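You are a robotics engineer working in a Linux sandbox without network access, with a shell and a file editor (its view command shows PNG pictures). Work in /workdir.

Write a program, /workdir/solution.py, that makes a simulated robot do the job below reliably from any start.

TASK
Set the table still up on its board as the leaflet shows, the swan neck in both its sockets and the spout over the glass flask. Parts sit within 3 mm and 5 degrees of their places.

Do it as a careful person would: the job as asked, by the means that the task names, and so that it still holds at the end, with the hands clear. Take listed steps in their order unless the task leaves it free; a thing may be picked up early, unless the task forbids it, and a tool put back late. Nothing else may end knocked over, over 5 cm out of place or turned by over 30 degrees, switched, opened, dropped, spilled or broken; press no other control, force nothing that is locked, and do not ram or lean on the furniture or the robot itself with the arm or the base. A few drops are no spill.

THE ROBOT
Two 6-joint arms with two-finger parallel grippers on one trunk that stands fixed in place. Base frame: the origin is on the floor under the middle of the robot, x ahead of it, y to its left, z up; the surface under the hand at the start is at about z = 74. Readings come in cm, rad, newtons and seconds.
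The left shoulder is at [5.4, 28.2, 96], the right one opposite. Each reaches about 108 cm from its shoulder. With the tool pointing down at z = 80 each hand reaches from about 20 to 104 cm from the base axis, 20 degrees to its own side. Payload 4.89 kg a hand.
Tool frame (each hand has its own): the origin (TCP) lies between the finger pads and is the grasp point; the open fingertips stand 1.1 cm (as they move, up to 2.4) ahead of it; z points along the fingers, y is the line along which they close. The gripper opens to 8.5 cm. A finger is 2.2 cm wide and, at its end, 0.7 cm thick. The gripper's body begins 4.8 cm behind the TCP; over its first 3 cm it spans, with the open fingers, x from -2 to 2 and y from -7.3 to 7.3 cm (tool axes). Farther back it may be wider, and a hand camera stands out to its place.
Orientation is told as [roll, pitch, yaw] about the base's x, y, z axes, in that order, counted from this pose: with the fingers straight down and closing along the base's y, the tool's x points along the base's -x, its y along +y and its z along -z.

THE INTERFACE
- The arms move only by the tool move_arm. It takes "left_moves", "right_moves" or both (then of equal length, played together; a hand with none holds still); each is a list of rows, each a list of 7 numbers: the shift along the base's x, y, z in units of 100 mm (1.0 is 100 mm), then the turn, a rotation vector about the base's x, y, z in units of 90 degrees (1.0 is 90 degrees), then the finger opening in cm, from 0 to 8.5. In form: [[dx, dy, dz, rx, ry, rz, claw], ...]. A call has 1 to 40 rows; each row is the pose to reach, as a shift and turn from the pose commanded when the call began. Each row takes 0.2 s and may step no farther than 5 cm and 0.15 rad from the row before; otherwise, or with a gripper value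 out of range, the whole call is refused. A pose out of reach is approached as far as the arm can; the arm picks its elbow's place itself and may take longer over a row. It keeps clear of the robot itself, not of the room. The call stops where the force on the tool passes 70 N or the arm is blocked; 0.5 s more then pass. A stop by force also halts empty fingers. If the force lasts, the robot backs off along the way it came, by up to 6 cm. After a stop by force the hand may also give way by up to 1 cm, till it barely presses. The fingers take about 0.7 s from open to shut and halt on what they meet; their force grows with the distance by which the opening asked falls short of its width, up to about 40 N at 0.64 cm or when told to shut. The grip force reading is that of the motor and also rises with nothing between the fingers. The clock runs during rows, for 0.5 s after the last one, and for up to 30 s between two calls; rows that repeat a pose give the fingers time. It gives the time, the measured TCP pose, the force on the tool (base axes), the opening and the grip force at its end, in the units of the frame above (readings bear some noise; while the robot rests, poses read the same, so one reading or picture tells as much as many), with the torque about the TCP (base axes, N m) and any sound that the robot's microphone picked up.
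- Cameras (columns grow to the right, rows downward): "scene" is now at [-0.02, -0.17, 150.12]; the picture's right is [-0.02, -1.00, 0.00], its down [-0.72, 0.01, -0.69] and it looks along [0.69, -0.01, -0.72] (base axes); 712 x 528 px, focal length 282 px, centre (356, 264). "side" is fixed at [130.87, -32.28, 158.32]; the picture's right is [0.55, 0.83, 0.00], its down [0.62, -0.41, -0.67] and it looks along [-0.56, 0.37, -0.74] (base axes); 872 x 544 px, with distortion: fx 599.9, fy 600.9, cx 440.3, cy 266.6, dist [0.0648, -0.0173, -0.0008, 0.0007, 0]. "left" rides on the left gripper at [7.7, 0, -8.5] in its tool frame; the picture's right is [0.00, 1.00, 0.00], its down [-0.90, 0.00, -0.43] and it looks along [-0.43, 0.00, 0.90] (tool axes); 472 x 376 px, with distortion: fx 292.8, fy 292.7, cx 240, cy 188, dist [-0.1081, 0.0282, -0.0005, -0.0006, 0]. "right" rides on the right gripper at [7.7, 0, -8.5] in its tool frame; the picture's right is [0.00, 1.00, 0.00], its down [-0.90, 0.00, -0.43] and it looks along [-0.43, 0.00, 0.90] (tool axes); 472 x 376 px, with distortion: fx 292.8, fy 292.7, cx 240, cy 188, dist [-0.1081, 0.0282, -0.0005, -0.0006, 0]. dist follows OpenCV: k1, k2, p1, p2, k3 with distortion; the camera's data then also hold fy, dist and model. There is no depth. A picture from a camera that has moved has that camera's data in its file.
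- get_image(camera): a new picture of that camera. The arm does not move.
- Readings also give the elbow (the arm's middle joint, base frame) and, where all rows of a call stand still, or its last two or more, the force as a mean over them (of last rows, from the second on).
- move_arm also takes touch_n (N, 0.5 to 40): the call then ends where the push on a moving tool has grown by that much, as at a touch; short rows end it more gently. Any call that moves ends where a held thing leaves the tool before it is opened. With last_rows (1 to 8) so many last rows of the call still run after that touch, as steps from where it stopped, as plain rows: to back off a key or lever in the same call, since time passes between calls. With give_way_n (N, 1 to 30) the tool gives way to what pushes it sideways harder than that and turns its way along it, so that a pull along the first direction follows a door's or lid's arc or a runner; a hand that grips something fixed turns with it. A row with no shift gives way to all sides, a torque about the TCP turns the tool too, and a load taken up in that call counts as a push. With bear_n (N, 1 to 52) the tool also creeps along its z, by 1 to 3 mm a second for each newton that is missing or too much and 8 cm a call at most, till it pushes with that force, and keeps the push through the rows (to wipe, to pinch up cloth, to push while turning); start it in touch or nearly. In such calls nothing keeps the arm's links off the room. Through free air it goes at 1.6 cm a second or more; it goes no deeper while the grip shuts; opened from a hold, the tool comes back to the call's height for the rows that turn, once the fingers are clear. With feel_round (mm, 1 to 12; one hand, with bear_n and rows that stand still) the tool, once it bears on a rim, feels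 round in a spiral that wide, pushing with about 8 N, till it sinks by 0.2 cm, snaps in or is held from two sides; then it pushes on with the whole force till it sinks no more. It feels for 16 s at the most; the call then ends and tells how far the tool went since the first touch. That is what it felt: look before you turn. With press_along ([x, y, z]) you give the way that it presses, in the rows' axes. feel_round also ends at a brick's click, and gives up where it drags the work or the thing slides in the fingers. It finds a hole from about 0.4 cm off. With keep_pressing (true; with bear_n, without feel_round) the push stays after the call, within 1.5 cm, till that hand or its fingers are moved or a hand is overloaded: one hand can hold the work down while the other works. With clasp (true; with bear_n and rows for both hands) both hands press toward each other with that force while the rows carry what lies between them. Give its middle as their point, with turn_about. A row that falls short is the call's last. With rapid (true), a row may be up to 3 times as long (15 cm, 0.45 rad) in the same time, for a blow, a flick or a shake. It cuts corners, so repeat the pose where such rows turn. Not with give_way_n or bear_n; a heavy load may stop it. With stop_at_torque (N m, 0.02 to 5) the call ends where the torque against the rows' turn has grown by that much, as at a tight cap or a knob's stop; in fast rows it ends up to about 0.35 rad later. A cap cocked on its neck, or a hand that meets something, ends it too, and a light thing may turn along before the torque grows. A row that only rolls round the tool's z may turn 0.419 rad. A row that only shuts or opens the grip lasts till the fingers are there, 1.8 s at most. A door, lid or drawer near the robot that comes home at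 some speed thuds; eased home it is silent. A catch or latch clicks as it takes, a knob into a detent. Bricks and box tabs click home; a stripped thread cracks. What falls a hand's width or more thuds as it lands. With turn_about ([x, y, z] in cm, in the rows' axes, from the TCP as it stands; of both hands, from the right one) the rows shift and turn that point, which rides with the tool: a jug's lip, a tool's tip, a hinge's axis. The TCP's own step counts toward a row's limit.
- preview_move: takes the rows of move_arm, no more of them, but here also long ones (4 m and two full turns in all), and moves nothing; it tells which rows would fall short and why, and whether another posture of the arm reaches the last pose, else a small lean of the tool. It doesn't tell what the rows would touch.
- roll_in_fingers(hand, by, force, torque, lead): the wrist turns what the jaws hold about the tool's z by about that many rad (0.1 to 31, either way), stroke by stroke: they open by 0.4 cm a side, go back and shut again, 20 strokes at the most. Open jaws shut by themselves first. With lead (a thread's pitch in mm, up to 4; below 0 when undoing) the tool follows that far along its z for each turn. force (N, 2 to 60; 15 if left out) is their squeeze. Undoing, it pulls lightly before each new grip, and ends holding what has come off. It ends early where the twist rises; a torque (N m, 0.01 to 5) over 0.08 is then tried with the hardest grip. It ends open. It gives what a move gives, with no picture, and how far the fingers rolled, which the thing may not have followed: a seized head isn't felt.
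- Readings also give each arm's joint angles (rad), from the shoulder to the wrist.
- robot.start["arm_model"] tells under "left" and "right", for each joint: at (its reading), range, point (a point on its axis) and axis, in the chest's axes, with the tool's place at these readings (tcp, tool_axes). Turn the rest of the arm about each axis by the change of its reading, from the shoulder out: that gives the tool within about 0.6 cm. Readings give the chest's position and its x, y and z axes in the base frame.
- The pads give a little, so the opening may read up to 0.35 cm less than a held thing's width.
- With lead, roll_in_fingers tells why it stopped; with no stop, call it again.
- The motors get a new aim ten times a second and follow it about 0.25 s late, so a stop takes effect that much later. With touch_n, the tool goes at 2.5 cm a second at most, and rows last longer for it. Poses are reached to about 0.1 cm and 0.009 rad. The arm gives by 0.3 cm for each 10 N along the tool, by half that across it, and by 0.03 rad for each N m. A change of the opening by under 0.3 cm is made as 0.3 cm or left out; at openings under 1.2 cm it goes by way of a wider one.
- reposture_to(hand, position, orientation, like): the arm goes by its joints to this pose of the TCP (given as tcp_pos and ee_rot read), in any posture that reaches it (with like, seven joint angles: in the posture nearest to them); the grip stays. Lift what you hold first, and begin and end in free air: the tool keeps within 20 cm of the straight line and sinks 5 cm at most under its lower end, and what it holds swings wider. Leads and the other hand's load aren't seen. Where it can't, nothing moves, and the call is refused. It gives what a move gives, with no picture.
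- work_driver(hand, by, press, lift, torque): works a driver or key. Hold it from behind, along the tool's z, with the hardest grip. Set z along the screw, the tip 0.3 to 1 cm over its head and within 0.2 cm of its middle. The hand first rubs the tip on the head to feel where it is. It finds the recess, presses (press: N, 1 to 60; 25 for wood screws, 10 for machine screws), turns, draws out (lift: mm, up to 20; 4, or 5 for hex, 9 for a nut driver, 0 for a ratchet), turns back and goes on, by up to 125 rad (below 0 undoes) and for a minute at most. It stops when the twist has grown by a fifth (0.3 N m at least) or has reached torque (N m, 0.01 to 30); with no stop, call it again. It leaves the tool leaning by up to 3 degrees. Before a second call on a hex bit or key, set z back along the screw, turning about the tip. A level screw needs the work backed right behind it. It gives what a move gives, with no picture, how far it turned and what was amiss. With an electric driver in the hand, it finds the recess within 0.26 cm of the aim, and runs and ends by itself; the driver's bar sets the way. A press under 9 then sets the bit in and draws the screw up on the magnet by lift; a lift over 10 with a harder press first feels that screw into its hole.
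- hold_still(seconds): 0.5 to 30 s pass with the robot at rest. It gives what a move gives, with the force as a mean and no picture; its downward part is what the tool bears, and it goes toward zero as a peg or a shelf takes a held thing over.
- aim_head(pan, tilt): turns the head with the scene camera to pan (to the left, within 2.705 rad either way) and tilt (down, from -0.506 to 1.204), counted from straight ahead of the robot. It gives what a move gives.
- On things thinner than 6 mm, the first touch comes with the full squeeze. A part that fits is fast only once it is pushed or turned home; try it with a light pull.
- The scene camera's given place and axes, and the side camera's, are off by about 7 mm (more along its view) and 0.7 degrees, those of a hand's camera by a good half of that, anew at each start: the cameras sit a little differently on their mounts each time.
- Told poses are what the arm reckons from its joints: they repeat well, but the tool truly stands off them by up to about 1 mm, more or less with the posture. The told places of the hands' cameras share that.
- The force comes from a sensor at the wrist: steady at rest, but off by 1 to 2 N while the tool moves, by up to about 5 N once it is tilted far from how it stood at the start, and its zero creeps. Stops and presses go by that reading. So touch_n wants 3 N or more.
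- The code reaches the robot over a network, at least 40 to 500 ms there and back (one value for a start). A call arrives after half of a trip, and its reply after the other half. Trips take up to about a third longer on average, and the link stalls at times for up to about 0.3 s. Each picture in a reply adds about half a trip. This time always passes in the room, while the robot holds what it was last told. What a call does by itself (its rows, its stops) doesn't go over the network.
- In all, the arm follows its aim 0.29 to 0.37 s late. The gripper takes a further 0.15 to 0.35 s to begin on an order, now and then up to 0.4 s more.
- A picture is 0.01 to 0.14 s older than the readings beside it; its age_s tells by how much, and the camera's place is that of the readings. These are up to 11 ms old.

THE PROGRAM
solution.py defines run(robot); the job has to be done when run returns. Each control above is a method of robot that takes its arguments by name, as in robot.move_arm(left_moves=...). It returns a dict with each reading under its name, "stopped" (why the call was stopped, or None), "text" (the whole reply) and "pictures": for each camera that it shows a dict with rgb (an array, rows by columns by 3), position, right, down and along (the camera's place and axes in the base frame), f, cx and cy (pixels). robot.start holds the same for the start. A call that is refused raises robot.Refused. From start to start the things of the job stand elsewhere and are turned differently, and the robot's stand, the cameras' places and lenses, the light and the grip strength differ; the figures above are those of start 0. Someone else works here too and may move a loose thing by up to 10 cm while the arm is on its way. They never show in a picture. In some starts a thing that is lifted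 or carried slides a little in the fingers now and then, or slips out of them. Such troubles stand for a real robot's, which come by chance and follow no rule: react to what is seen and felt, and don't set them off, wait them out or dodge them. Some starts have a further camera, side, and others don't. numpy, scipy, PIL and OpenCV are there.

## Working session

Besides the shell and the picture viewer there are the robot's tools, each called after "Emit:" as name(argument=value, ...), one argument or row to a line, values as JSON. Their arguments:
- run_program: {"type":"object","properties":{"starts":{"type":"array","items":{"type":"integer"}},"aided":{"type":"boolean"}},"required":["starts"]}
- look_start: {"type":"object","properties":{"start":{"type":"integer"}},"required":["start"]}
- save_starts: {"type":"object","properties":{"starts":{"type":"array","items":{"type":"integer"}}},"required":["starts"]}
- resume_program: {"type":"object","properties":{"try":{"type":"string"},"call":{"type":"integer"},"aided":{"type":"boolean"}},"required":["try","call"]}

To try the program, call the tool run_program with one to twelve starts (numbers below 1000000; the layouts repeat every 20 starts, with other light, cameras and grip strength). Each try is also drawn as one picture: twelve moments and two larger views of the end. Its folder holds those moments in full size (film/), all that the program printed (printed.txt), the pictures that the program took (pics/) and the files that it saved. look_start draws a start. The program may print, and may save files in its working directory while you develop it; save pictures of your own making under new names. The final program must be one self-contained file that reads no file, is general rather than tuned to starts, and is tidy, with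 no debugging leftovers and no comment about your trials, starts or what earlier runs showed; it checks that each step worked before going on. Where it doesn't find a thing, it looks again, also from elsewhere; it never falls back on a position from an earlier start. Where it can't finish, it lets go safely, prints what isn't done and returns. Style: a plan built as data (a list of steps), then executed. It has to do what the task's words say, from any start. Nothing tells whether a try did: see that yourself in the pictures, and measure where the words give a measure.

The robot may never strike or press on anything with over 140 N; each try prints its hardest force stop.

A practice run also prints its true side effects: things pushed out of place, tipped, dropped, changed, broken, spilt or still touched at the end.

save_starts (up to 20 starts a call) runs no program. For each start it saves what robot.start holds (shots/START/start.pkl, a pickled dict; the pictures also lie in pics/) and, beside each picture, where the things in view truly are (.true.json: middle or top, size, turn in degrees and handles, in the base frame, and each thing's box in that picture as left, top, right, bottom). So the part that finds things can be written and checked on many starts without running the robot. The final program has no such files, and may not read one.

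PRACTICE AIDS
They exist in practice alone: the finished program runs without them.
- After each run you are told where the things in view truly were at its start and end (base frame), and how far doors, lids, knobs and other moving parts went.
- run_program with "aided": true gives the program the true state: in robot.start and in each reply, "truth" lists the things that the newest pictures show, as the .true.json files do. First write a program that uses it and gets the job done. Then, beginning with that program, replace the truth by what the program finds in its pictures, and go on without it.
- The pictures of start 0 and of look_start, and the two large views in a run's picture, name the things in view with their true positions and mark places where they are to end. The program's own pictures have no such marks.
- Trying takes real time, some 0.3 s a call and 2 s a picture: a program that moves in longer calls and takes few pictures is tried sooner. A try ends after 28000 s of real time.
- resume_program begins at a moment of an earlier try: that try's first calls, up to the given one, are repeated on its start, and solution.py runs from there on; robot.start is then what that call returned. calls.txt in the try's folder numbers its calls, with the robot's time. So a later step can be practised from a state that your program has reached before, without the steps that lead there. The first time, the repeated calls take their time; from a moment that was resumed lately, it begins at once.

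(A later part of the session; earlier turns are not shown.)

```bash
cd /workdir && sed -n 1395,1937p solution.py
```

```text
            first = best_move(arms, space, name, source, spot @ spun(turn) @ stance)
            if first and next_move(arms, table, {**things, name: first.goal}, name, goal, lifts, False)[0]:
                return first, False
    return None, False


# ---------------------------------------------------------------- the plan

# seat: where the part ends, in the frame of its base. on: the parts that take it.
# hover: the height from which it is let down. aside: how far along the board it stays off until then.
# caught: the height over its seat below which the part is surely inside what takes it.
Step = namedtuple("Step", "part seat on hover aside caught base", defaults=("board",))

PLAN = [
    Step("burner", (-8, 0, 1.8), (), 2.0, 0, 0.25),
    Step("trivet", (-8, 0, 1.8), (), 2.0, 0, 0.3),
    Step("boiler", (-8, 0, 5.7), ("trivet",), 2.5, 0, 0.35),
    Step("sieve", (-8, 0, 11.1), ("boiler",), 3.2, 0, 0.6),
    Step("column", (-8, 0, 11.7), ("boiler",), 2.5, 0, 0.5),
    Step("dome", (-8, 0, 15.7), ("column",), 2.5, 0, 0.5),
    Step("flask", (11, 0, 1.8), (), 0.7, 0.7, 0.25),
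    Step("cooler", (5, 0, 7.8), (), 2.5, 0, 0.25),
    Step("neck", (-1.5, 0, 15.6), ("dome", "cooler"), 2.7, 0, 0.6),
]
BACK_ON_REST = Step("neck", (0, 0, NECK_ON_REST), (), 2.7, 0, 0.6, "rest")
STEPS = {step.part: step for step in PLAN}
PARTS = list(STEPS)
MOST_SHIFT, MOST_TURN = 0.3, np.radians(5)

# Where each hand looks from: beyond the table's near edge, to its own side, and its yaw in degrees.
SURVEYS = [[(12, 42, 0), (12, 14, 0), (36, 12, 0), (24, 8, 90), (32, 26, 160), (36, 42, 0), (24, 48, -90)],
           [(6, 30, -40), (6, 4, 30), (24, 4, -40), (18, 24, 60), (20, 36, 130), (44, 24, 40), (40, 40, -50)]]
SURVEY_Z = 108.0

# Shifts along and across the fingers and turns about the vertical, tried three at a time where a part won't go in.
NUDGES = [[(0, 0, 0), (0.3, 0, 0), (-0.3, 0, 0)], [(0, 0, 0), (0, 0.25, 0), (0, -0.25, 0)],
          [(0, 0, 0), (0, 0, 0.035), (0, 0, -0.035)]]
# How far a part may have slid down and turned in the fingers, and its play about such a guess.
SLIDES, TWISTS = (0, 0.4, 0.8, 1.2, 1.6), (-0.1, -0.05, 0, 0.05, 0.1)
USUAL_PLAY = (0.1, 0.04, 0.4, 0.005, 0.03, 0.005)
PLAY = {"trivet": (0.15, 0.1, 0.4, 0.03, 0.05, 0.08), "cooler": (0.1, 0.04, 0.4, 0.005, 0.03, 0.08)}
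MOST_SAG = 6.0
MOST_TRIES, MOST_REPEATS, MOST_SLIDES = 14, 6, 6


class Load:
    """A part in an arm's fingers.

    `held` is its pose in the tool's frame, `source` the pose it was taken from, `sag` how much lower it may hang.
    """

    def __init__(self, arm, name, frame, view, things):
        self.arm, self.name, self.held = arm, name, inverse(arm.tool) @ frame
        self.source, self.things, self.slid, self.sag = frame, things, False, 0
        self.remember(view)

    @property
    def frame(self):
        return self.arm.tool @ self.held

    @property
    def balls(self):
        points = skin_of({self.name: self.held})[::3]
        points = np.r_[points, points - self.sag * self.arm.tool[2, :3]] if self.sag else points
        return np.c_[points, np.full(len(points), 0.2)]

    def measure(self, views, guesses, reaches=CLOSE):
        """The best match of the part in the views, fitted from guesses of its pose in the tool's frame."""
        name, tool, matches = self.name, self.arm.tool, []
        pivot = pose((*self.frame[:2, 3], top_of(name, self.frame) - 1)) @ self.arm.across
        leeway = Leeway(pivot, np.array(PLAY.get(name, USUAL_PLAY)))
        for guess in guesses:
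            things = {**self.things, name: tool @ guess}
            things.update(fit(views, things, {name: leeway}, reaches))
            matches.append(match(views, things, name))
        best = max(matches, key=lambda found: found.edges)
        return best._replace(frame=inverse(tool) @ best.frame)

    def remember(self, view):
        """Keeps how the part shows in the hand's own camera while its pose is known."""
        self.seen = self.measure([view], [self.held])

    def follow(self, views):
        """Corrects the part's pose if the views show that it has moved in the fingers."""
        if len(views) == 1:
            return self.follow_slide(views[0])
        kept = settled(views, self.things, self.name, [self.frame], CLOSE[2:], height=1.0, lean=0.3)
        found = refined(views, self.things, self.name, self.frame, self.arm.tool[:3, 3])
        if found.evidence > kept.evidence + 20:
            self.held, self.slid = inverse(self.arm.tool) @ found.frame, True
            self.remember(views[0])

    def follow_slide(self, view):
        """The same from the hand's own camera alone, by how the part showed in it before."""
        slides = [inverse(self.arm.tool) @ raised(self.frame, -slide) for slide in SLIDES]
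        seen, other = self.measure([view], [self.held]), self.measure([view], slides, WIDE)
        seen = other if other.edges > 1.14 * seen.edges else seen
        if self.name in PLAY:
            other = self.measure([view], [seen.frame @ spun(twist) for twist in TWISTS])
            seen = other if other.edges > 1.03 * seen.edges else seen
        slide = seen.frame @ inverse(self.seen.frame)
        points, normals, *_ = view.edges(self.name, {self.name: view.tool @ self.seen.frame}, 1.5)
        shifts = view.project(carry(view.tool @ slide @ inverse(view.tool), points)) - view.project(points)
        if np.percentile(np.abs((shifts * normals).sum(1)), 98) > 4:
            self.held, self.seen, self.slid = slide @ self.held, seen, True


class Job:
    def __init__(self, robot):
        self.robot = robot
        self.arms = [Arm(robot, hand) for hand in HANDS]
        self.cameras = {name: Camera() for name in (*HANDS, "scene")}
        self.surveys = itertools.cycle(SURVEYS)
        self.things, self.sights, self.missing, self.done = {}, {}, {}, []
        self.tries, self.seatings, self.troubles = Counter(), Counter(), Counter()
        self.table = self.load = None

    # ------------------------------------------------------------ moving

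    def other(self, arm):
        return self.arms[arm is self.arms[0]]

    def travel(self, arm, tool):
        self.park(self.other(arm))
        way = Space(self.things, self.table).way(arm, arm.drawn_in(tool), self.load.balls if self.load else ())
        if way is None:
            raise Trouble("there is no clear way")
        if not arm.follow(way):
            if self.load:
                self.load.sag = MOST_SAG
            raise Trouble("the arm did not arrive")

    def park(self, arm):
        if not arm.parked:
            arm.rise_to(SURVEY_Z)
            arm.swing(arm.berth, 8.5)

    def past_helper(self, move):
        """Makes a move with the load, and again with the other arm parked if it fell short without a touch."""
        arm = self.load.arm
        if not move() and not arm.reading["stopped"]:
            self.park(self.other(arm))
            move()

    # ------------------------------------------------------------ looking

    def look(self, arm):
        picture = self.robot.get_image(camera=arm.hand)["pictures"][arm.hand]
        return View(picture, self.cameras[arm.hand], arm.tool, arm.opening)

    def sweep(self):
        """Pictures of the whole table from the head and both hands."""
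        for arm in self.arms:
            self.park(arm)
        views = [View(self.robot.get_image(camera="scene")["pictures"]["scene"], self.cameras["scene"])]
        near, stations = Chart(views).table()[0, 0], next(self.surveys)
        for arm in self.arms:
            for ahead, aside, yaw in stations:
                arm.swing(tool_pose((near + ahead, aside * arm.side, SURVEY_Z), np.radians(yaw) * arm.side))
                views.append(self.look(arm))
            self.park(arm)
        return views

    def look_round(self, spot):
        """Pictures of a spot from three sides."""
        arm = min(self.arms, key=lambda one: np.linalg.norm(one.foot[:2] - spot[:2]) - 20 * (one.aim[2, 3] < SURVEY_Z))
        self.park(self.other(arm))
        heading, views = np.arctan2(*(spot - arm.foot)[1::-1]), []
        height = max(TABLE_Z + 24, spot[2] + 14, *[top_of(name, self.things[name]) + 6 for name in self.done])
        for yaw in heading + np.radians([0, 80, -80]):
            tool = tool_pose((*(spot[:2] - 6 * np.array([np.cos(yaw), np.sin(yaw)])), height), yaw)
            with suppress(Trouble):
                self.travel(arm, tool)
            arm.set_claw(8.5)
            views.append(self.look(arm))
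        return views

    def survey(self):
        views = []
        for _ in SURVEYS:
            views += self.sweep()
            self.things = recognise(views, PARTS)
            if all(name in self.things for name in ("board", *PARTS)):
                break
        self.table = Chart(views).table()
        for name, frame in self.things.items():
            self.sights[name] = best_views([view for view in views if view.tool is not None], frame[:3, 3], 3)
        self.missing = {name: None for name in ("board", *PARTS) if name not in self.things}

    def miss(self, name):
        """Notes that a thing has to be looked for before anything else is done."""
        self.missing[name] = self.things[name][:3, 3]
        if name in self.done:
            self.done.remove(name)

    def refind(self, name, view, most=1.5):
        """Measures a thing anew where it was."""
        before, others = self.things[name], without(self.things, name)
        found = settled([view], others, name, [before])
        off = apart(name, found.frame, before)
        if off > most or not borne_out([view], {**others, name: found.frame}, name, 0.25 if toppled(before) else 0.33):
            raise Trouble(f"the {name} is not where it was")
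        self.sights[name] = (self.sights[name][-5:] if off < 0.5 else []) + [view]
        start = before if off < 0.5 else found.frame
        self.things.update(fit(self.sights[name], {**others, name: start}, {name: standing(name, start)}, CLOSE))

    def search(self, name):
        """Looks for a thing round the spot where it was last, then all over the table."""
        spot, found, views = self.missing[name], {}, []
        if spot is not None:
            views = self.look_round(spot)
            bounds = np.clip([spot[:2] - 30, spot[:2] + 30], self.table[0] - 3, self.table[1] + 3)
            found = self.at_seat(name, spot, views) or self.locate(name, views, *bounds)
        if name not in found:
            views = self.sweep()[1:]
            found = self.locate(name, views, self.table[0] - 3, self.table[1] + 3)
        if name not in found:
            raise Trouble(f"the {name} is nowhere to be seen")
        if name == "board":
            found.update({part: found[name] @ inverse(self.things[name]) @ self.things[part] for part in self.done})
        self.things.update(found)
        if name in MARKS:
            self.things[name] = aim_mark(views, self.things, name)
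        self.sights[name] = best_views(views, found[name][:3, 3], 3)
        del self.missing[name]
        if name in STEPS and self.misfit(STEPS[name]) < min(0.85 + 0.1 * self.seatings[name], 1.3):
            self.done.append(name)

    def locate(self, name, views, *bounds):
        """Finds a thing standing clear of the others, or else a part as it has fallen."""
        chart, others = Chart(views, *bounds), without(self.things, *self.missing)
        if name == "board":
            return identify(chart, without(others, *self.done), [name], least=0.15)
        if name == "neck":
            found = identify_neck(chart, without(others, "rest"))
        else:
            found = identify(chart, others, [name], least=0.45)
        if name not in found:
            found.update(identify_fallen(Chart(views, *bounds, on_wood=True), {**others, **found}, name))
        return found

    def at_seat(self, name, spot, views):
        """Finds a part that was last near its seat there, and measures the board in the same views."""
        board = self.things.get("board")
        if name not in STEPS or gap_xy(pose(spot), board @ pose(STEPS[name].seat)) > 4:
            return {}
        seat, others = pose(STEPS[name].seat), without(self.things, name)
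        found = fit(views, {**others, name: board @ seat}, {"board": standing("board", board, 0.3, 0.02)})
        seen = find_seated(views, {**others, **found}, name, [found["board"] @ seat])
        return {**found, name: seen.frame} if min(seen.edges, seen.crown) > 0.3 else {}

    def misfit(self, step):
        """How far a part is from its seat, as a share of what is allowed."""
        off, fold = inverse(self.things["board"] @ pose(step.seat)) @ self.things[step.part], KINDS[step.part].fold
        turn = np.hypot(wrapped(yaw_of(off), 2 * np.pi / fold) if fold else 0, lean_of(off))
        return max(np.linalg.norm(off[:3, 3]) / MOST_SHIFT, turn / MOST_TURN)

    def watch(self):
        """Measures the held part anew and gives the pictures. The neck is also seen from its side by the other hand."""
        arm, helper = self.load.arm, self.other(self.load.arm)
        if self.load.name == "neck" and helper.parked:
            tool = viewpoint(helper, arm, Space(self.things, self.table), self.load.frame)
            if tool is not None:
                helper.swing(tool)
                arm.rest()
        views = [self.look(one) for one in ((arm,) if helper.parked else (arm, helper))]
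        self.load.follow(views)
        return views

    # ------------------------------------------------------------ handling

    def goal(self, step):
        """A part's seat: between where its base has it and where the parts that take it stand."""
        goal = self.things[step.base] @ pose(step.seat)
        if step.on:
            middles = np.array([self.things[name][:2, 3] for name in step.on])
            goal[:2, 3] += 0.6 * (middles.mean(0) - goal[:2, 3])
            if len(middles) == 2:
                goal = goal @ spun(0.6 * wrapped(np.arctan2(*(middles[1] - middles[0])[::-1]) - yaw_of(goal)))
        return goal

    def lifts(self, step):
        """The ways into and out of a part's seat, as shifts from it."""
        heights = np.r_[np.linspace(0, step.hover, 3), step.hover + np.array([0.8, 1.6, 2.4, 3.5])]
        straight = heights[:, None] * UP
        return np.r_[straight, straight[2:] + step.aside * self.things["board"][:3, 0]] if step.aside else straight

    def slide_needed(self):
        """The move that draws the board nearer if a seat on it is out of reach or nearly so, else None."""
        margin = 0.7 if self.tries["board"] else 1.5
        things = {**self.things, "board": pose((margin, 0, 0)) @ self.things["board"]}
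        for step in PLAN:
            seat = things["board"] @ pose(step.seat)
            if not next_move(self.arms, self.table, things, step.part, seat, self.lifts(step))[0]:
                return nearer_board(self.arms, self.table, self.things, seat)
            things[step.part] = seat
        return None

    def approach(self, name, move):
        """Brings a hand over a thing and makes sure of its place. Gives the move as that place has it."""
        arm, hold = move.arm, inverse(self.things[name]) @ move.take
        for clear in (4.9,) if toppled(self.things[name]) else (15.4, 4.9):
            entry = entry_to(self.things[name] @ hold, self.things[name])
            above = raised(entry, top_of(name, self.things[name]) + clear - entry[2, 3])
            if Space(self.things, self.table).clearance(arm, above, hand_balls(round(arm.opening, 1))) < 1:
                arm.set_claw(move.width + OPEN_TO_TAKE)
            self.travel(arm, above)
            self.refind(name, self.look(arm))
        return move._replace(take=self.things[name] @ hold)

    def grasp(self, name, move):
        arm, entry = move.arm, entry_to(move.take, self.things[name])
        arm.go(raised(entry, arm.aim[2, 3] - entry[2, 3]), move.width + OPEN_TO_TAKE)
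        above = arm.aim
        way = line(above, entry, 0.5) + line(entry, move.take, 0.5)
        try:
            if not arm.follow(way, touch_n=5):
                if not toppled(self.things[name]) or np.linalg.norm((arm.tool - move.take)[:3, 3]) > 0.4:
                    arm.balked.append(move.take)
                    raise Trouble(f"the fingers met something at the {name}")
                arm.go(raised(arm.aim, 0.2))
            self.refind(name, self.look(arm), 0.6)
            arm.set_claw(0)
            if abs(arm.opening - move.width) > 0.45:
                raise Trouble(f"the fingers missed the {name}")
        except Trouble:
            arm.set_claw(move.width + OPEN_TO_TAKE)
            arm.follow([tool for tool in way[::-1] if tool[2, 3] > arm.aim[2, 3]] or [above])
            raise

    def take(self, name, move):
        self.grasp(name, self.approach(name, move))
        arm = move.arm
        view, frame = self.look(arm), self.things.pop(name)
        turns = name in ("trivet", "neck") or toppled(frame)
        squeeze = Leeway(pose(arm.tool[:3, 3]) @ arm.across, np.array([0.01, 0.2, 0, 0, 0, 0.08 * turns]))
        reaches = (15, 12, *WIDE) if name == "trivet" or toppled(frame) else CLOSE
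        frame = fit([view], {**self.things, name: frame}, {name: squeeze}, reaches)[name]
        self.load, arm.gripped = Load(arm, name, frame, view, self.things), arm.opening
        if not arm.go(raised(arm.aim, 2), step=0.6):
            raise Trouble(f"the {name} does not come up")

    def easiest(self, frames):
        """Of the tool poses that have the held part at one of these poses, the safest, or else the last."""
        arm, tools = self.load.arm, np.array(frames) @ inverse(self.load.held)
        ways = np.stack([pose(lift) @ tools for lift in STRAIGHT], 1)
        risks = Space(self.things, self.table).risks(arm, ways, [round(arm.opening + OPEN_TO_LEAVE, 1)])
        costs = strains(arm, ways) + risks
        return tools[costs.argmin() if np.isfinite(costs).any() else -1]

    def tool_for(self, goal, leave):
        """The tool pose that has the held part at the goal, turned about as the pose `leave` has it."""
        turn, fold = yaw_of(leave @ self.load.held) - yaw_of(goal), KINDS[self.load.name].fold
        turn -= wrapped(turn, 2 * np.pi / fold) if fold else 0
        return goal @ spun(turn) @ inverse(self.load.held)

    def line_up(self, step):
        """Measures the held part and what it goes on in the same pictures."""
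        views = self.watch()
        things = {**self.things, step.part: self.load.frame}
        leeways = {name: standing(name, things[name], 0.4, 0.02) for name in (step.base, *step.on)}
        for name, frame in fit(views, things, leeways, CLOSE).items():
            found = match(views, {**things, name: frame}, name)
            if found.points > 60 and found.edges < 0.2:
                self.miss(name)
                raise Trouble(f"the {name} is not where it was")
            self.things[name] = between(things[name], frame, 0.6 if apart(name, frame, things[name]) < 0.4 else 1)

    def lower(self, tool):
        """Lets the part down till it rests, and presses it home if that is above the tool pose."""
        arm = self.load.arm
        self.past_helper(lambda: arm.follow(line(arm.aim, raised(tool, -0.8), 0.12, eased=False), touch_n=4))
        arm.rest()
        for _ in range(5):
            before = arm.tool[2, 3]
            if before < tool[2, 3] + 0.12:
                break
            arm.follow([arm.aim] * 10, bear_n=5, give_way_n=1.5, press_along=[0, 0, -1])
            if arm.tool[2, 3] > before - 0.04:
                break

    def let_go(self, frame):
        """Opens the fingers on a part that rests at this pose, and lifts the hand off it."""
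        arm, name, source = self.load.arm, self.load.name, self.load.source
        opening, self.load, arm.gripped = arm.gripped + OPEN_TO_LEAVE, None, None
        self.things[name], self.sights[name] = frame, []
        arm.set_claw(opening)
        self.park(self.other(arm))
        if toppled(source):
            arm.go(arm.aim @ BACK_OFF[-1], step=0.6)
        arm.rise_to(top_of(name, frame) + 5, 1.2)

    def hover(self, step, leave, nudge=(0, 0, 0)):
        """Brings the part over its seat. Gives the tool pose that seats it."""
        load, arm = self.load, self.load.arm
        if gap_xy(load.frame, self.goal(step)) > 3 or toppled(load.frame):
            off_seat = step.aside * self.things["board"][:3, 0] + (step.hover + 3 * toppled(load.source)) * UP
            first = pose(off_seat) @ self.tool_for(self.goal(step), leave)
            if step.part != "neck" and step.seat[2] > CARRY_HEIGHT and not toppled(load.frame):
                arm.follow(Space(self.things, self.table).skim(arm, first, load.balls))
            self.travel(arm, first)
        for _ in range(5):
            self.line_up(step)
            tool = self.tool_for(pose(carry(arm.across, (*nudge[:2], 0))) @ self.goal(step) @ spun(nudge[2]), leave)
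            off = max(gap_xy(tool, arm.tool), 5 * np.linalg.norm(turn_between(tool, arm.tool)))
            if off > 0.8:
                self.park(self.other(arm))
            self.past_helper(lambda: arm.go(raised(tool, step.hover), step=0.5))
            if off < 0.15:
                return tool
        raise Trouble(f"the {step.part} does not stay over its seat")

    def seat(self, step, leave):
        load, arm, is_neck = self.load, self.load.arm, step.part == "neck"
        self.seatings[step.part] += 1
        for nudge in NUDGES[(self.seatings[step.part] - 1) % len(NUDGES)]:
            self.lower(self.hover(step, leave, nudge))
            self.watch()
            goal = self.goal(step)
            high = (load.frame - goal)[2, 3]
            if -0.45 < (apart("neck", load.frame, goal) if is_neck else high) < step.caught:
                self.let_go(set_upright(load.frame, goal[2, 3]))
                return self.inspect(step, arm, load.slid or abs(high) > 0.18 or is_neck)
            arm.go(raised(arm.aim, step.hover - min(high, 1)), step=0.5)
        raise Trouble(f"the {step.part} does not go in")

    def inspect(self, step, arm, doubtful):
        """Counts a part as done if one picture leaves no doubt; else it is to be looked at from all sides."""
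        name, view = step.part, self.look(arm)
        self.things.update(fit([view], self.things, {name: standing(name, self.things[name], 0.2, 0.03)}, CLOSE))
        if doubtful or self.misfit(step) > 0.75 or not borne_out([view], self.things, name, 0.35):
            self.miss(name)
        else:
            self.done.append(name)

    def put_down(self, frames):
        """Sets the held part down at the safest of these poses, to be looked at anew."""
        load, tool = self.load, self.easiest(frames)
        rests = places_aside(self.table, without(self.things, *self.missing), "neck") if load.name == "neck" else []
        if rests and apart("neck", tool @ load.held, rests[0]) < 1.5:
            tool = self.hover(BACK_ON_REST, tool)
        else:
            self.travel(load.arm, raised(tool, 2.5 + load.sag))
        self.lower(tool)
        self.let_go(load.frame)
        self.miss(load.name)

    def unload(self):
        """Empties the hand after a step has gone wrong."""
        load = self.load
        if load.arm.lost_hold:
            self.let_go(load.frame)
            self.missing[load.name] = self.things.pop(load.name)[:3, 3] * [1, 1, 0] + UP * TABLE_Z
        else:
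            self.put_down([*places_aside(self.table, self.things, load.name), load.source])

    # ------------------------------------------------------------ the whole job

    def draw_board(self, move):
        """Slides the board over the table by its pedestal, to be looked at anew."""
        arm = move.arm
        try:
            self.grasp("board", self.approach("board", move))
            arm.go(pose((move.leave - move.take)[:3, 3]) @ arm.aim, step=0.3, touch_n=15)
            arm.set_claw(move.width + OPEN_TO_LEAVE)
            arm.rise_to(top_of("board", move.goal) + 5, 1.2)
        finally:
            self.miss("board")

    def do(self, step):
        try:
            move, last = next_move(self.arms, self.table, self.things, step.part, self.goal(step), self.lifts(step))
            if move is None:
                raise Trouble(f"no grip brings the {step.part} to its place")
            self.take(step.part, move)
        except Trouble:
            if not self.load:
                self.miss(step.part)
            raise
        if last:
            self.seat(step, move.leave)
        else:
            self.put_down([move.goal])

    def review(self):
        """Looks the finished still over, and counts no part as done that plainly doesn't show at its seat."""
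        views = self.look_round(self.things["board"][:3, 3])
        for name in list(self.done):
            seen = match(views, self.things, name)
            if seen.points > 150 and seen.edges < 0.2:
                self.done.remove(name)

    def advance(self):
        """Does what is due next. Tells whether there is more to do."""
        step = next((step for step in PLAN if step.part not in self.done), None)
        if self.load:
            self.unload()
        elif self.missing:
            self.search("board" if "board" in self.missing else next(iter(self.missing)))
        elif not self.done and self.tries["board"] < MOST_SLIDES and (move := self.slide_needed()):
            self.tries["board"] += 1
            self.draw_board(move)
        elif step and self.tries[step.part] < MOST_TRIES:
            self.tries[step.part] += 1
            self.do(step)
        else:
            return False
        return True

    def work(self):
        """Goes through the plan, and on after troubles unless the same one keeps coming back."""
        self.survey()
        while max(self.troubles.values(), default=0) < MOST_REPEATS:
            try:
                if not self.advance():
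                    return self.review()
            except (Trouble, self.robot.Refused) as trouble:
                print(f"Setback: {trouble}.")
                self.troubles[len(self.done), str(trouble)] += 1

    def wind_up(self):
        """Empties the hands, takes them out of the way and tells what is not done."""
        with suppress(Trouble, self.robot.Refused):
            if self.load:
                self.unload()
        if load := self.load:
            load.arm.gripped, drop = load.arm.opening, skin_of({load.name: load.frame})[:, 2].min() - TABLE_Z
            with suppress(Trouble):
                self.lower(raised(load.arm.aim, -drop))
            self.let_go(load.frame)
        for arm in self.arms:
            self.park(arm)
        undone = [name for name in PARTS if name not in self.done]
        print(f"Not in place: {', '.join(undone)}." if undone else "The still is set up.")


def run(robot):
    job = Job(robot)
    try:
        job.work()
    except Exception as error:
        print(f"Stopped by {error!r}.")
    job.wind_up()
```

```bash
cd /workdir && cat runs/041_start87/printed.txt | head -80
```

```text
Setback: the board is not where it was.
Setback: the flask does not go in.
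Setback: the flask is not where it was.
The still is set up.
```

```bash
cd /workdir && ls runs/041_start87 && sed -n 300,350p runs/041_start87/calls.txt | cut -c1-260
```

```text
calls.txt
film
film.png
pics
printed.txt
solution.py
300 712.8 s move_arm
301 720.3 s move_arm
302 726.7 s move_arm
303 727.9 s hold_still
304 729.3 s move_arm
305 730.5 s hold_still
306 734.3 s move_arm
307 736.1 s move_arm
308 737.3 s hold_still
309 737.5 s get_image
310 742.0 s move_arm
311 743.0 s move_arm
312 744.2 s hold_still
313 744.3 s get_image
314 751.5 s move_arm
315 752.5 s move_arm
316 753.6 s hold_still
317 753.8 s get_image
318 776.3 s move_arm
319 776.4 s get_image
320 779.7 s move_arm
321 779.8 s get_image
322 781.7 s move_arm
323 784.8 s move_arm
324 784.9 s get_image
325 786.1 s move_arm
326 787.2 s hold_still
327 790.3 s move_arm
328 794.1 s move_arm
329 795.7 s move_arm
330 796.9 s hold_still
331 797.0 s get_image
332 801.6 s move_arm
333 802.6 s move_arm
334 803.8 s hold_still
335 803.9 s get_image
336 811.0 s move_arm
337 812.1 s move_arm
338 813.2 s hold_still
339 813.4 s get_image
340 835.9 s move_arm
341 836.1 s get_image
342 839.3 s move_arm
343 839.5 s get_image
344 841.3 s move_arm
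345 844.4 s move_arm
346 844.5 s get_image
347 846.8 s move_arm
348 848.0 s hold_still
349 848.2 s get_image
350 850.5 s move_arm
```

```bash
cd /workdir && grep -n "def nearer_board" -A32 solution.py; ls dev
```

```text
1370:def nearer_board(arms, table, things, seat):
1371-    """The short slide of the board, clear of the other things, that brings a seat on it nearest, or None."""
1372-    board, others = things["board"], without(things, "board")
1373-    ways = np.array([far * spun(heading)[:3, 0] for far in BOARD_SLIDES for heading in np.radians(range(0, 360, 15))])
1374-    gains = np.linalg.norm(seat[:2, 3]) - np.maximum(np.linalg.norm(seat[:2, 3] + ways[:, :2], axis=1), NEAR_ENOUGH)
1375-    for way in ways[np.argsort(-gains)[:(gains > 1).sum()]]:
1376-        if all(footprint_gaps("board", pose(share * way) @ board, others).min() > 0.8 for share in (0.5, 1)):
1377-            return best_move(arms, Space(others, table), "board", board, pose(way) @ board)
1378-    return None
1379-
1380-
1381-def next_move(arms, table, things, name, goal, lifts, may_roll=True):
1382-    """The move to the goal, or the first on a safer way there with a new grip; and whether it is the last."""
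1383-    source, space = things[name], Space(without(things, name), table)
1384-    direct = best_move(arms, space, name, source, goal, lifts)
1385-    options = [(direct.cost + 20 * (toppled(source) and name != "neck"), direct, True)] if direct else []
1386-    for aside in () if options and options[0][0] < 6 else places_aside(table, things, name):
1387-        first = best_move(arms, space, name, source, aside)
1388-        if second := first and best_move(arms, space, name, aside, goal, lifts):
1389-            options.append((first.cost + second.cost + 2, first, False))
1390-    if options:
1391-        return min(options, key=lambda option: option[0])[1:]
1392-    if may_roll and toppled(source):
1393-        spots, turns = free_spots(table, things, name)[:1], np.radians(range(0, 360, 45))
1394-        for stance, spot, turn in itertools.product(stances_of(name)[1:], spots, turns):
1395-            first = best_move(arms, space, name, source, spot @ spun(turn) @ stance)
1396-            if first and next_move(arms, table, {**things, name: first.goal}, name, goal, lifts, False)[0]:
1397-                return first, False
1398-    return None, False
1399-
1400-
1401-# ---------------------------------------------------------------- the plan
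1402-
a.png
all.py
b.png
b0.png
b1.png
b2.png
ba.py
base.py
cal0.pkl
col.pkl
col.py
det.py
det2.py
det3.py
dig.sh
drop.py
hooks.py
inhand.pkl
inhand.py
load.py
m0.png
m1.png
m2.png
m3.png
m4.png
meas.pkl
meas.py
meas2.py
meas3.pkl
meas3.py
mk.sh
models0.py
mont.py
neckdrop.py
ov.py
plan.py
resume.py
scan.py
show.py
side.py
sol_v1_hooks.py
stray.py
survey_run.py
swing.py
t.png
tab.py
tip.py
topple.py
```

```bash
cd /workdir && ls runs | grep -E "start(47|67|87|27|7)$"; grep -n "BOARD_SLIDES\|NEAR_ENOUGH" solution.py; cat runs/035_start47/printed.txt; cat dev/resume.py | head -80; wc -l dev/hooks.py
```

```text
007_start27
011_start7
017_start7
019_start7
024_start27
032_start27
033_start27
033_start7
034_start27
034_start7
035_start47
041_start67
041_start87
1188:BOARD_SLIDES, NEAR_ENOUGH = (4.2, 3.0, 1.8), 78.0
1373:    ways = np.array([far * spun(heading)[:3, 0] for far in BOARD_SLIDES for heading in np.radians(range(0, 360, 15))])
1374:    gains = np.linalg.norm(seat[:2, 3]) - np.maximum(np.linalg.norm(seat[:2, 3] + ways[:, :2], axis=1), NEAR_ENOUGH)
Setback: the board is not where it was.
Setback: no grip brings the flask to its place.
Setback: no grip brings the flask to its place.
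Setback: no grip brings the flask to its place.
Setback: no grip brings the flask to its place.
Setback: no grip brings the flask to its place.
Setback: no grip brings the flask to its place.
Not in place: flask, cooler, neck.

_S=_pk.load(open('/workdir/runs/029_start12/shots.pkl','rb'))
def _survey(j):
    p=_S[25]; j.table=p['table']; j.things=dict(p['things']); j.done=['burner']; j.sights={k:[] for k in j.things}; _J[1:]=['trivet']
    for h in HANDS:
        q=[q for q in _S[:26] if q['cam']==h][-1]; c=j.cameras[h]; c.mount=q['mount']; c.paint=q['paint']; c.certainty=q['certainty']
    c=j.cameras['right']; q=_S[29]; c.mount=q['mount']; c.paint=q['paint']; c.certainty=q['certainty']
    a=j.arms[0]; f=j.things.pop('trivet'); l=j.load=Load.__new__(Load)
    l.arm,l.name,l.held,l.source,l.things,l.slid,l.sag=a,'trivet',inverse(p['tool'])@f,f,j.things,False,MOST_SAG
    a.gripped=1.12; a.claw=0
Job.survey=_survey
_ai=Arm.__init__
def _ai2(self,robot,hand):
    if 'arm_model' not in robot.start: robot.start['arm_model']=_pk.load(open(__import__('glob').glob('/workdir/shots/*/start.pkl')[0],'rb'))['arm_model']
    _ai(self,robot,hand)
Arm.__init__=_ai2
del PLAN[3:]
88 dev/hooks.py
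```

```bash
cd /workdir && cat dev/hooks.py
```

```text
# ---- dev hooks
import pickle as _pk, sys as _sys, time as _time, traceback as _tb
_FULL=dict(burner='spirit burner',sieve='brass sieve',trivet='iron trivet',boiler='copper boiler',column='copper column',dome='onion dome',flask='glass flask',cooler='copper cooler',neck='swan neck pipe',rest='pipe rest',board='still board',leaflet='leaflet')
_LOG=[];_T={};_J=[];_OUT=open('log.txt','w')
def _p(*a): print(*a,file=_OUT,flush=True)
def _r(a,n=2): return np.round(a,n).tolist()
def _stack(): return '/'.join(f.name for f in _tb.extract_stack() if f.name in Job.__dict__ and f.name not in('look','do','work','advance'))
def tool_of(o,h): return pose(o[h+'_tcp_pos'],Rotation.from_euler('xyz',o[h+'_ee_rot']).as_rotvec())@DOWNWARD
def _true(o,tool):
    t=[t for t in o.get('truth') or [] if len(_J)>1 and t['name']==_FULL.get(_J[1])]
    if not t: return ''
    t=t[0]; return 'TRUE %s y%d t%d z%s'%(t['centre'],t['yaw'],t['tilt'],t['foot_top_z'][0])+(' inhand %s'%_r(carry(inverse(tool),t['centre']),1) if tool is not None and _J[0].load is not None else '')
def _err(k,f):
    t=_T.get(_FULL[k])
    if not t: return ''
    y=np.radians(t['yaw']); c=np.array([*t['centre'][:2],t['foot_top_z'][0]])
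    if k=='cooler': c[:2]-=1.72*np.array([np.cos(y),np.sin(y)])
    fold=KINDS[k].fold
    return '%s err %s %s'%(k,_r(f[:3,3]-c),'%.1f'%np.degrees(wrapped(yaw_of(f)-y,2*np.pi/fold)) if fold else '')
class _Robot:
    def __init__(s,r): s.r=r; s.start=r.start; s.Refused=r.Refused; s.n=0; s.t=0
    def __getattr__(s,k):
        def f(**kw):
            o=getattr(s.r,k)(**kw); s.n+=1; j=_J[0]; s.t=o.get('time',s.t)
            if k=='get_image':
                h=kw['camera']; p=dict(o['pictures'][h]); a=[a for a in j.arms if a.hand==h]
                for t in o.get('truth') or []: _T[t['name']]=t
                p.update(tag=_stack(),cam=h,truth=o.get('truth'),tool=a[0].tool if a else None,w=a[0].opening if a else 8.5,call=s.n,part=_J[1] if len(_J)>1 else None,
                  things=dict(j.things),held=j.load.held if j.load else None,mount=j.cameras[h].mount,paint=j.cameras[h].paint,certainty=j.cameras[h].certainty,table=j.table); _LOG.append(p)
                _p(s.n,'  look',len(_LOG)-1,p['tag'],_true(o,a[0].tool if a else None))
            else:
                h=[q[:-6] for q in kw if q.endswith('_moves')]; h=h[0] if h else s.__dict__.get('h','left'); s.h=h
                _p(s.n,' ',k[:4],h[0],len(kw.get(h+'_moves',[])),_stack(),'t',o['time'],o[h+'_tcp_pos'],'F',o[h+'_wrist_force'],'M',o[h+'_torque'],'w',o[h+'_grip_width'],o[h+'_grip_force'],(o['stopped'] or '').replace('the force on the tool changed by as much as was asked; the commanded pose now lies on the row','touch')[:160],_true(o,tool_of(o,h)) if j.load is not None else '',*[f'{q}={o[q]}' for q in o if 'sound' in q or 'hear' in q])
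                for t in o.get('truth') or []: _T[t['name']]=t
                for l in o['text'].split('\n'):
                    if any(w in l for w in('sound','thud','heard','click','microphone')) and 'truth' not in l: _p('     TEXT',l[:300])
            return o
        return f
def _wrap(name,after):
    old=getattr(Job,name)
    def new(self,*a,**k):
        if name=='do': _J[1:]=[a[0].part]; _p('==',a[0].part)
        try: o=old(self,*a,**k)
        except Exception as e:
            if not hasattr(e,'told'): e.told=1; _p('   TROUBLE',e if isinstance(e,Trouble) else _tb.format_exc())
            raise
        after(self,o,*a); return o
    setattr(Job,name,new)
_init=Job.__init__
def _i(self,r): _J[:]=[self]; _init(self,r)
Job.__init__=_i
_SUM=[]
def _lower(j,o,tool): a=j.load.arm; h=(a.tool-tool)[2,3]; _p('   lower high %.2f'%h,'xy',_r((a.tool-tool)[:2,3]),'turn',_r(turn_between(tool,a.tool),3)); _SUM.append('%s%.2f'%(j.load.name[:3],h))
_wrap('lower',_lower)
_wrap('do',lambda *a:None); _wrap('work',lambda *a:None); _wrap('unload',lambda *a:None)
_wrap('review',lambda j,o:_p('   NOTE review',[(k[:3],)+tuple(_r(np.array(match([View(p,j.cameras[p['cam']],p['tool'],p['w']) for p in _LOG[-3:]],j.things,k)[1::4]))) for k in PARTS]))
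_wrap('approach',lambda j,o,*a:_p('   move',o.arm.hand,'cost %.1f'%o.cost,'tilt %.0f'%np.degrees(np.arcsin(-o.take[2,0])),'w',o.width)); _wrap('draw_board',lambda j,o,m:_EV.append('DRAW'))
_wrap('refind',lambda j,o,name,view,*a:_p('   refind 0',_err(name,j.things[name]),_r(match([view],j.things,name)[1:])))
_wrap('line_up',lambda j,o,step:_p('   line_up',_err(step.part,j.load.frame),*[_err(k,j.things[k]) for k in step.on]))
_wrap('watch',lambda j,o:j.load.name=='neck' and _p('   NOTE watch',len(o),_r(carry(j.load.frame,SHAPES['neck'].middle)-_T[_FULL['neck']]['centre']),'y%.1f'%np.degrees(wrapped(yaw_of(j.load.frame)-np.radians(_T[_FULL['neck']]['yaw']))),'t%.1f'%np.degrees(lean_of(j.load.frame)),_T[_FULL['neck']]['tilt']))
_wrap('search',lambda j,o,name:(_p('   NOTE search',_err(name,j.things[name]),'lean %.0f'%np.degrees(lean_of(j.things[name])),name in j.done),_EV.append('search '+name[:3]+('=done' if name in j.done else ''))))
_EV=[]
_fs=Load.follow
def _fs2(self,view):
    h=self.held; o=_fs(self,view)
    if h is not self.held: _p('   NOTE slid',_r((self.held-h)[:3,3]),_r(np.degrees(turn_between(h,self.held)),1)); _EV.append('slid '+self.name[:3])
    return o
Load.follow=_fs2
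def _final(r):
    for t in r.r.get_image(camera='scene').get('truth') or []: _T[t['name']]=t
    if 'still board' not in _T: return
    b=_T['still board']; B=pose([*b['centre'][:2],74],UP*np.radians(b['yaw'])); out=[]
    for st in PLAN:
        t=_T.get(_FULL[st.part]); y=np.radians(t['yaw']); c=np.array([*t['centre'][:2],t['foot_top_z'][0]])
        if st.part=='cooler': c[:2]-=1.72*np.array([np.cos(y),np.sin(y)])
        d=carry(inverse(B),c)-st.seat; fold=KINDS[st.part].fold
        a=np.degrees(wrapped(y-yaw_of(B),2*np.pi/fold)) if fold else 0
        out.append('%s %.2f'%(st.part[:3],np.linalg.norm(d))+(' y%.0f'%a if abs(a)>1.5 else '')+(' t%d'%t['tilt'] if t['tilt'] else '')); _p('FINAL',st.part,_r(d),a,t['tilt'])
    print('final',', '.join(out))
_run=run
def run(robot):
    r=_Robot(robot)
    try: _run(r)
    except Trouble: pass
    finally:
        _pk.dump(_LOG,open('shots.pkl','wb')); _p(' '.join(_SUM)); print('highs',*[q for q in _SUM if abs(float(q[3:]))>.2],'|',', '.join(_EV)); _final(r)
```

```bash
cd /workdir && cat dev/mk.sh && sh dev/mk.sh dev/hooks.py && wc -l solution.py
```

```text
cd /workdir; cat src/[a-g]_*.py "$@" > solution.py; python -c "import solution" ; rm -f log.txt
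2025 solution.py
```

Emit:
run_program(
  starts=[87,47],
  aided=true,
)

```text
start 87: the program ran to its end; ended at 808 s after 350 calls; force stops 0; side effects: none; picture: runs/042_start87/film.png
truly, at the start (base frame, cm): still board middle [88.7, 4.5, 79.1], turned 20.0 degrees; spirit burner middle [66.1, 13.6, 75.7], turned -117.0 degrees; iron trivet middle [70.5, 25.0, 76.2], turned -21.0 degrees; copper boiler middle [71.4, 50.5, 77.5], turned 123.0 degrees; brass sieve middle [57.5, 42.4, 75.7], turned -132.0 degrees; copper column middle [91.4, 39.9, 76.5], turned 83.0 degrees; onion dome middle [61.2, -3.1, 76.9], turned 150.0 degrees; copper cooler middle [67.9, -30.2, 78.5], turned -139.0 degrees; swan neck pipe middle [87.1, -21.9, 80.2], turned -80.0 degrees; glass flask middle [57.8, 13.7, 76.5], turned -124.0 degrees; pipe rest middle [87.1, -21.9, 77.7], turned -80.0 degrees
truly, at the end (base frame, cm): still board middle [84.4, 4.5, 79.1], turned 20.0 degrees; spirit burner middle [76.9, 1.9, 77.5], turned -141.0 degrees; iron trivet middle [76.9, 1.8, 78.0], turned 21.0 degrees; copper boiler middle [77.0, 1.9, 83.2], turned 83.0 degrees; brass sieve middle [76.9, 1.8, 86.8], turned -139.0 degrees; copper column middle [76.9, 1.9, 88.2], turned 58.0 degrees; onion dome middle [76.9, 1.8, 92.6], turned 155.0 degrees; copper cooler middle [90.7, 6.9, 86.3], turned 20.0 degrees; swan neck pipe middle [83.0, 4.0, 94.4], turned 21.0 degrees; glass flask middle [94.6, 8.2, 78.3], turned -93.0 degrees
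Setback: the flask is not where it was.
The still is set up.
highs | DRAW, search boa, slid sie, search sie=done, slid dom, search dom=done, search fla, slid coo, search coo=done, slid nec, slid nec, search nec=done
final bur 0.14, tri 0.04, boi 0.18, sie 0.04, col 0.14, dom 0.04, fla 0.15, coo 0.10, nec 0.02

start 47: the program ran to its end; ended at 646 s after 290 calls; force stops 0; side effects: none; picture: runs/042_start47/film.png
truly, at the start (base frame, cm): still board middle [88.7, 4.5, 79.1], turned 20.0 degrees; spirit burner middle [66.1, 13.6, 75.7], turned -117.0 degrees; iron trivet middle [70.5, 25.0, 76.2], turned -21.0 degrees; copper boiler middle [71.4, 50.5, 77.5], turned 123.0 degrees; brass sieve middle [57.5, 42.4, 75.7], turned -132.0 degrees; copper column middle [91.4, 39.9, 76.5], turned 83.0 degrees; onion dome middle [61.2, -3.1, 76.9], turned 150.0 degrees; copper cooler middle [67.9, -30.2, 78.5], turned -139.0 degrees; swan neck pipe middle [87.1, -21.9, 80.2], turned -80.0 degrees; glass flask middle [57.8, 13.7, 76.5], turned -124.0 degrees; pipe rest middle [87.1, -21.9, 77.7], turned -80.0 degrees
truly, at the end (base frame, cm): still board middle [84.5, 4.4, 79.1], turned 20.0 degrees; spirit burner middle [77.0, 1.6, 77.5], turned -141.0 degrees; iron trivet middle [76.9, 1.7, 78.0], turned 20.0 degrees; copper boiler middle [77.0, 1.6, 83.2], turned 83.0 degrees; brass sieve middle [77.0, 1.6, 86.8], turned -156.0 degrees; copper column middle [76.9, 1.6, 88.2], turned 72.0 degrees; onion dome middle [76.9, 1.6, 92.6], turned 155.0 degrees; copper cooler middle [90.7, 6.7, 86.3], turned 19.0 degrees; swan neck pipe middle [83.0, 3.8, 94.4], turned 21.0 degrees; glass flask middle [94.6, 8.1, 78.3], turned -89.0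 degrees
The still is set up.
highs | DRAW, search boa, search nec=done
final bur 0.07, tri 0.09, boi 0.07, sie 0.07, col 0.10, dom 0.10, fla 0.24, coo 0.13, nec 0.13
```

```bash
cd /workdir && sed -n 25,110p runs/035_start47/calls.txt | awk '{printf "%s %s %s | ", $1,$2,$4} END{print ""}'; awk '/== flask/{f=1} /== cooler/{f=0} f' runs/042_start87/log.txt | cut -c1-250 | head -90
```

```text
25 50.9 move_arm | 26 51.0 get_image | 27 55.1 move_arm | 28 55.2 get_image | 29 58.6 move_arm | 30 58.8 get_image | 31 64.7 move_arm | 32 64.8 get_image | 33 68.8 move_arm | 34 69.0 get_image | 35 73.0 move_arm | 36 110.2 move_arm | 37 110.4 get_image | 38 113.8 move_arm | 39 114.0 get_image | 40 117.0 move_arm | 41 118.0 move_arm | 42 119.2 hold_still | 43 119.3 get_image | 44 123.8 move_arm | 45 124.7 move_arm | 46 125.9 hold_still | 47 126.0 get_image | 48 133.1 move_arm | 49 134.0 move_arm | 50 135.2 hold_still | 51 135.3 get_image | 52 149.7 move_arm | 53 149.8 get_image | 54 153.2 move_arm | 55 153.4 get_image | 56 155.0 move_arm | 57 159.3 move_arm | 58 159.5 get_image | 59 162.3 move_arm | 60 163.5 hold_still | 61 167.8 move_arm | 62 169.2 move_arm | 63 170.3 hold_still | 64 172.9 move_arm | 65 176.4 move_arm | 66 177.6 move_arm | 67 178.7 hold_still | 68 178.9 get_image | 69 183.3 move_arm | 70 184.3 move_arm | 71 185.5 hold_still | 72 185.7 get_image | 73 192.7 move_arm | 74 193.7 move_arm | 75 194.8 hold_still | 76 195.0 get_image | 77 210.8 move_arm | 78 211.0 get_image | 79 214.5 move_arm | 80 214.6 get_image | 81 216.2 move_arm | 82 220.6 move_arm | 83 220.8 get_image | 84 223.7 move_arm | 85 224.8 hold_still | 86 229.2 move_arm | 87 230.5 move_arm | 88 231.6 hold_still | 89 234.2 move_arm | 90 237.0 move_arm | 91 238.3 move_arm | 92 239.5 hold_still | 93 239.6 get_image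 | 94 244.1 move_arm | 95 245.0 move_arm | 96 246.2 hold_still | 97 246.4 get_image | 98 253.4 move_arm | 99 254.4 move_arm | 100 255.6 hold_still | 101 255.7 get_image | 102 265.5 move_arm | 103 265.6 get_image | 104 268.8 move_arm | 105 269.0 get_image | 106 270.8 move_arm | 107 274.7 move_arm | 108 274.9 get_image | 109 277.3 move_arm | 110 278.5 hold_still | 
== flask
214   move l 23 take/approach/travel t 496.9 [57.61, 13.77, 94.09] F [0.3, 0.1, 0.0] M [-0.03, 0.02, 0.04] w 8.51 0.1  
215   look 69 take/approach TRUE [57.8, 13.7, 76.5] y-124 t0 z74.0
   refind 0 flask err [0.12, 0.0, 0.01]  [0.63, 0.64, 0.65, 0.88, 158.0]
216   move l 11 take/approach/travel t 500.4 [57.68, 13.79, 83.55] F [0.5, 0.8, 0.6] M [-0.11, 0.09, -0.01] w 8.51 0.2  
217   look 70 take/approach TRUE [54.7, 19.0, 76.5] y-113 t0 z74.0
   TROUBLE the flask is not where it was
218   move l 15 search/look_round/travel t 504.5 [52.62, 16.61, 101.54] F [-0.3, 0.3, -0.4] M [-0.05, -0.05, 0.01] w 8.51 0.0  
219   move l 1 search/look_round t 505.5 [52.62, 16.61, 101.54] F [-0.5, 0.5, -0.2] M [-0.1, -0.08, 0.0] w 8.51 0.0  
220   hold l 0 search/look_round t 506.7 [52.62, 16.61, 101.54] F [-0.1, 0.4, -0.6] M [-0.07, -0.03, 0.01] w 8.51 0.1  
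221   look 71 search/look_round TRUE [54.7, 19.0, 76.5] y-113 t0 z74.0
222   move l 18 search/look_round/travel t 511.4 [54.19, 8.98, 101.53] F [-0.1, 0.9, 0.1] M [-0.12, -0.04, 0.01] w 8.51 0.0  
223   move l 1 search/look_round t 512.4 [54.18, 8.97, 101.52] F [-0.1, 0.8, 0.0] M [-0.12, -0.02, 0.01] w 8.51 0.0  
224   hold l 0 search/look_round t 513.6 [54.19, 8.97, 101.52] F [-0.2, 0.8, 0.3] M [-0.11, -0.05, 0.01] w 8.51 0.0  
225   look 72 search/look_round TRUE [54.7, 19.0, 76.5] y-113 t0 z74.0
226   move l 31 search/look_round/travel t 520.9 [59.82, 19.42, 101.56] F [0.0, 0.2, 0.3] M [-0.04, -0.02, 0.0] w 8.51 0.0  
227   move l 1 search/look_round t 521.9 [59.82, 19.42, 101.56] F [-0.1, -0.1, 0.4] M [0.01, -0.03, 0.0] w 8.51 0.0  
228   hold l 0 search/look_round t 523.1 [59.82, 19.42, 101.56] F [0.1, 0.0, 0.3] M [-0.01, -0.01, 0.01] w 8.51 0.1  
229   look 73 search/look_round TRUE [54.7, 19.0, 76.5] y-113 t0 z74.0
   NOTE search flask err [0.12, 0.01, 0.0]  lean 0 False
== flask
230   move l 25 take/approach/travel t 544.1 [54.57, 18.99, 94.09] F [0.3, 0.4, 0.4] M [-0.08, 0.04, 0.02] w 8.51 0.0  
231   look 74 take/approach TRUE [54.7, 19.0, 76.5] y-113 t0 z74.0
   refind 0 flask err [0.1, 0.01, 0.0]  [0.68, 0.78, 0.66, 0.88, 161.0]
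232   move l 11 take/approach/travel t 547.5 [54.54, 19.0, 83.59] F [0.4, 0.0, 0.1] M [-0.03, 0.04, 0.02] w 8.51 0.1  
233   look 75 take/approach TRUE [54.7, 19.0, 76.5] y-113 t0 z74.0
   refind 0 flask err [0.1, 0.01, 0.01]  [0.68, 0.7, 0.44, 0.86, 215.0]
   move left cost 7.3 tilt 15 w 2.4
234   move l 1 take/grasp t 549.6 [54.54, 18.99, 83.6] F [0.1, 0.0, 0.4] M [-0.03, 0.01, 0.03] w 4.62 0.1  
235   move l 11 take/grasp t 552.6 [54.61, 19.0, 80.31] F [0.5, -0.3, 0.4] M [0.01, 0.05, 0.04] w 4.62 0.0  
236   look 76 take/grasp TRUE [54.7, 19.0, 76.5] y-113 t0 z74.0
   refind 0 flask err [0.11, 0.01, 0.02]  [0.56, 0.57, 0.29, 0.69, 225.0]
237   move l 1 take/grasp t 555.3 [54.5, 19.01, 80.3] F [0.8, 0.1, 0.5] M [0.0, 0.09, 0.03] w 2.33 38.9  
238   hold l 0 take/grasp t 556.5 [54.5, 19.01, 80.3] F [1.1, 0.4, 0.4] M [-0.05, 0.11, 0.02] w 2.33 38.7  
239   look 77 take TRUE [54.6, 19.0, 76.5] y-113 t0 z74.0
240   move l 7 take t 559.1 [54.51, 19.0, 82.28] F [0.5, 0.6, -0.1] M [-0.1, 0.05, 0.0] w 2.33 39.1  TRUE [54.6, 19.0, 78.5] y-113 t0 z76.0 inhand [0.9, 0.0, 3.7]
241   move l 35 seat/hover/travel t 567.0 [95.16, 8.46, 82.78] F [0.7, 0.6, 0.4] M [-0.12, 0.11, 0.01] w 2.33 38.2  TRUE [95.2, 8.5, 79.0] y-93 t0 z76.5 inhand [0.9, 0.0, 3.7]
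242   look 78 seat/hover/line_up/watch TRUE [95.2, 8.5, 79.0] y-93 t0 z76.5 inhand [0.9, 0.0, 3.7]
   line_up flask err [0.25, 0.08, 0.0] 
243   move l 5 seat/hover/past_helper t 569.4 [94.58, 8.2, 82.78] F [0.8, 0.4, 0.1] M [-0.08, 0.12, 0.02] w 2.33 39.1  TRUE [94.7, 8.2, 79.0] y-93 t0 z76.5 inhand [0.9, -0.0, 3.7]
244   look 79 seat/hover/line_up/watch TRUE [94.7, 8.2, 79.0] y-93 t0 z76.5 inhand [0.9, -0.0, 3.7]
   line_up flask err [0.17, 0.12, 0.0] 
245   move l 1 seat/hover/past_helper t 571.0 [94.58, 8.2, 82.89] F [0.7, 0.1, -0.2] M [-0.04, 0.09, 0.03] w 2.33 38.4  TRUE [94.7, 8.2, 79.0] y-93 t0 z76.5 inhand [0.9, -0.0, 3.8]
246   move l 13 seat/lower/past_helper t 573.8 [94.55, 8.2, 82.13] F [1.1, 0.6, 1.3] M [-0.1, 0.12, 0.02] w 2.33 38.5 stopped in row 10 (left hand): touch's line, as far along as the tool got TRUE [94.6, 8.2, 78.3] y-93 t0 z75.8 inhand [1.0, -0.0, 3.
247   hold l 0 seat/lower t 574.9 [94.55, 8.2, 82.13] F [0.7, 0.4, 1.0] M [-0.07, 0.1, 0.02] w 2.33 38.4  TRUE [94.6, 8.2, 78.3] y-93 t0 z75.8 inhand [1.0, -0.0, 3.7]
   lower high -0.01 xy [0.0, -0.03] turn [0.002, -0.0, -0.004]
248   look 80 seat/watch TRUE [94.6, 8.2, 78.3] y-93 t0 z75.8 inhand [1.0, -0.0, 3.7]
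249   move l 1 seat/let_go t 576.8 [94.55, 8.21, 82.13] F [0.5, 0.4, 0.4] M [-0.08, 0.07, 0.03] w 3.44 0.2  
250   hold l 0 seat/let_go t 578.0 [94.55, 8.21, 82.13] F [0.7, 0.5, 0.4] M [-0.09, 0.08, 0.03] w 3.44 0.1  
251   move l 6 seat/let_go t 580.0 [94.55, 8.25, 85.56] F [0.8, 0.1, 0.3] M [-0.04, 0.09, 0.03] w 3.44 0.0  
252   look 81 seat/inspect TRUE [94.6, 8.2, 78.3] y-93 t0 z75.8
```

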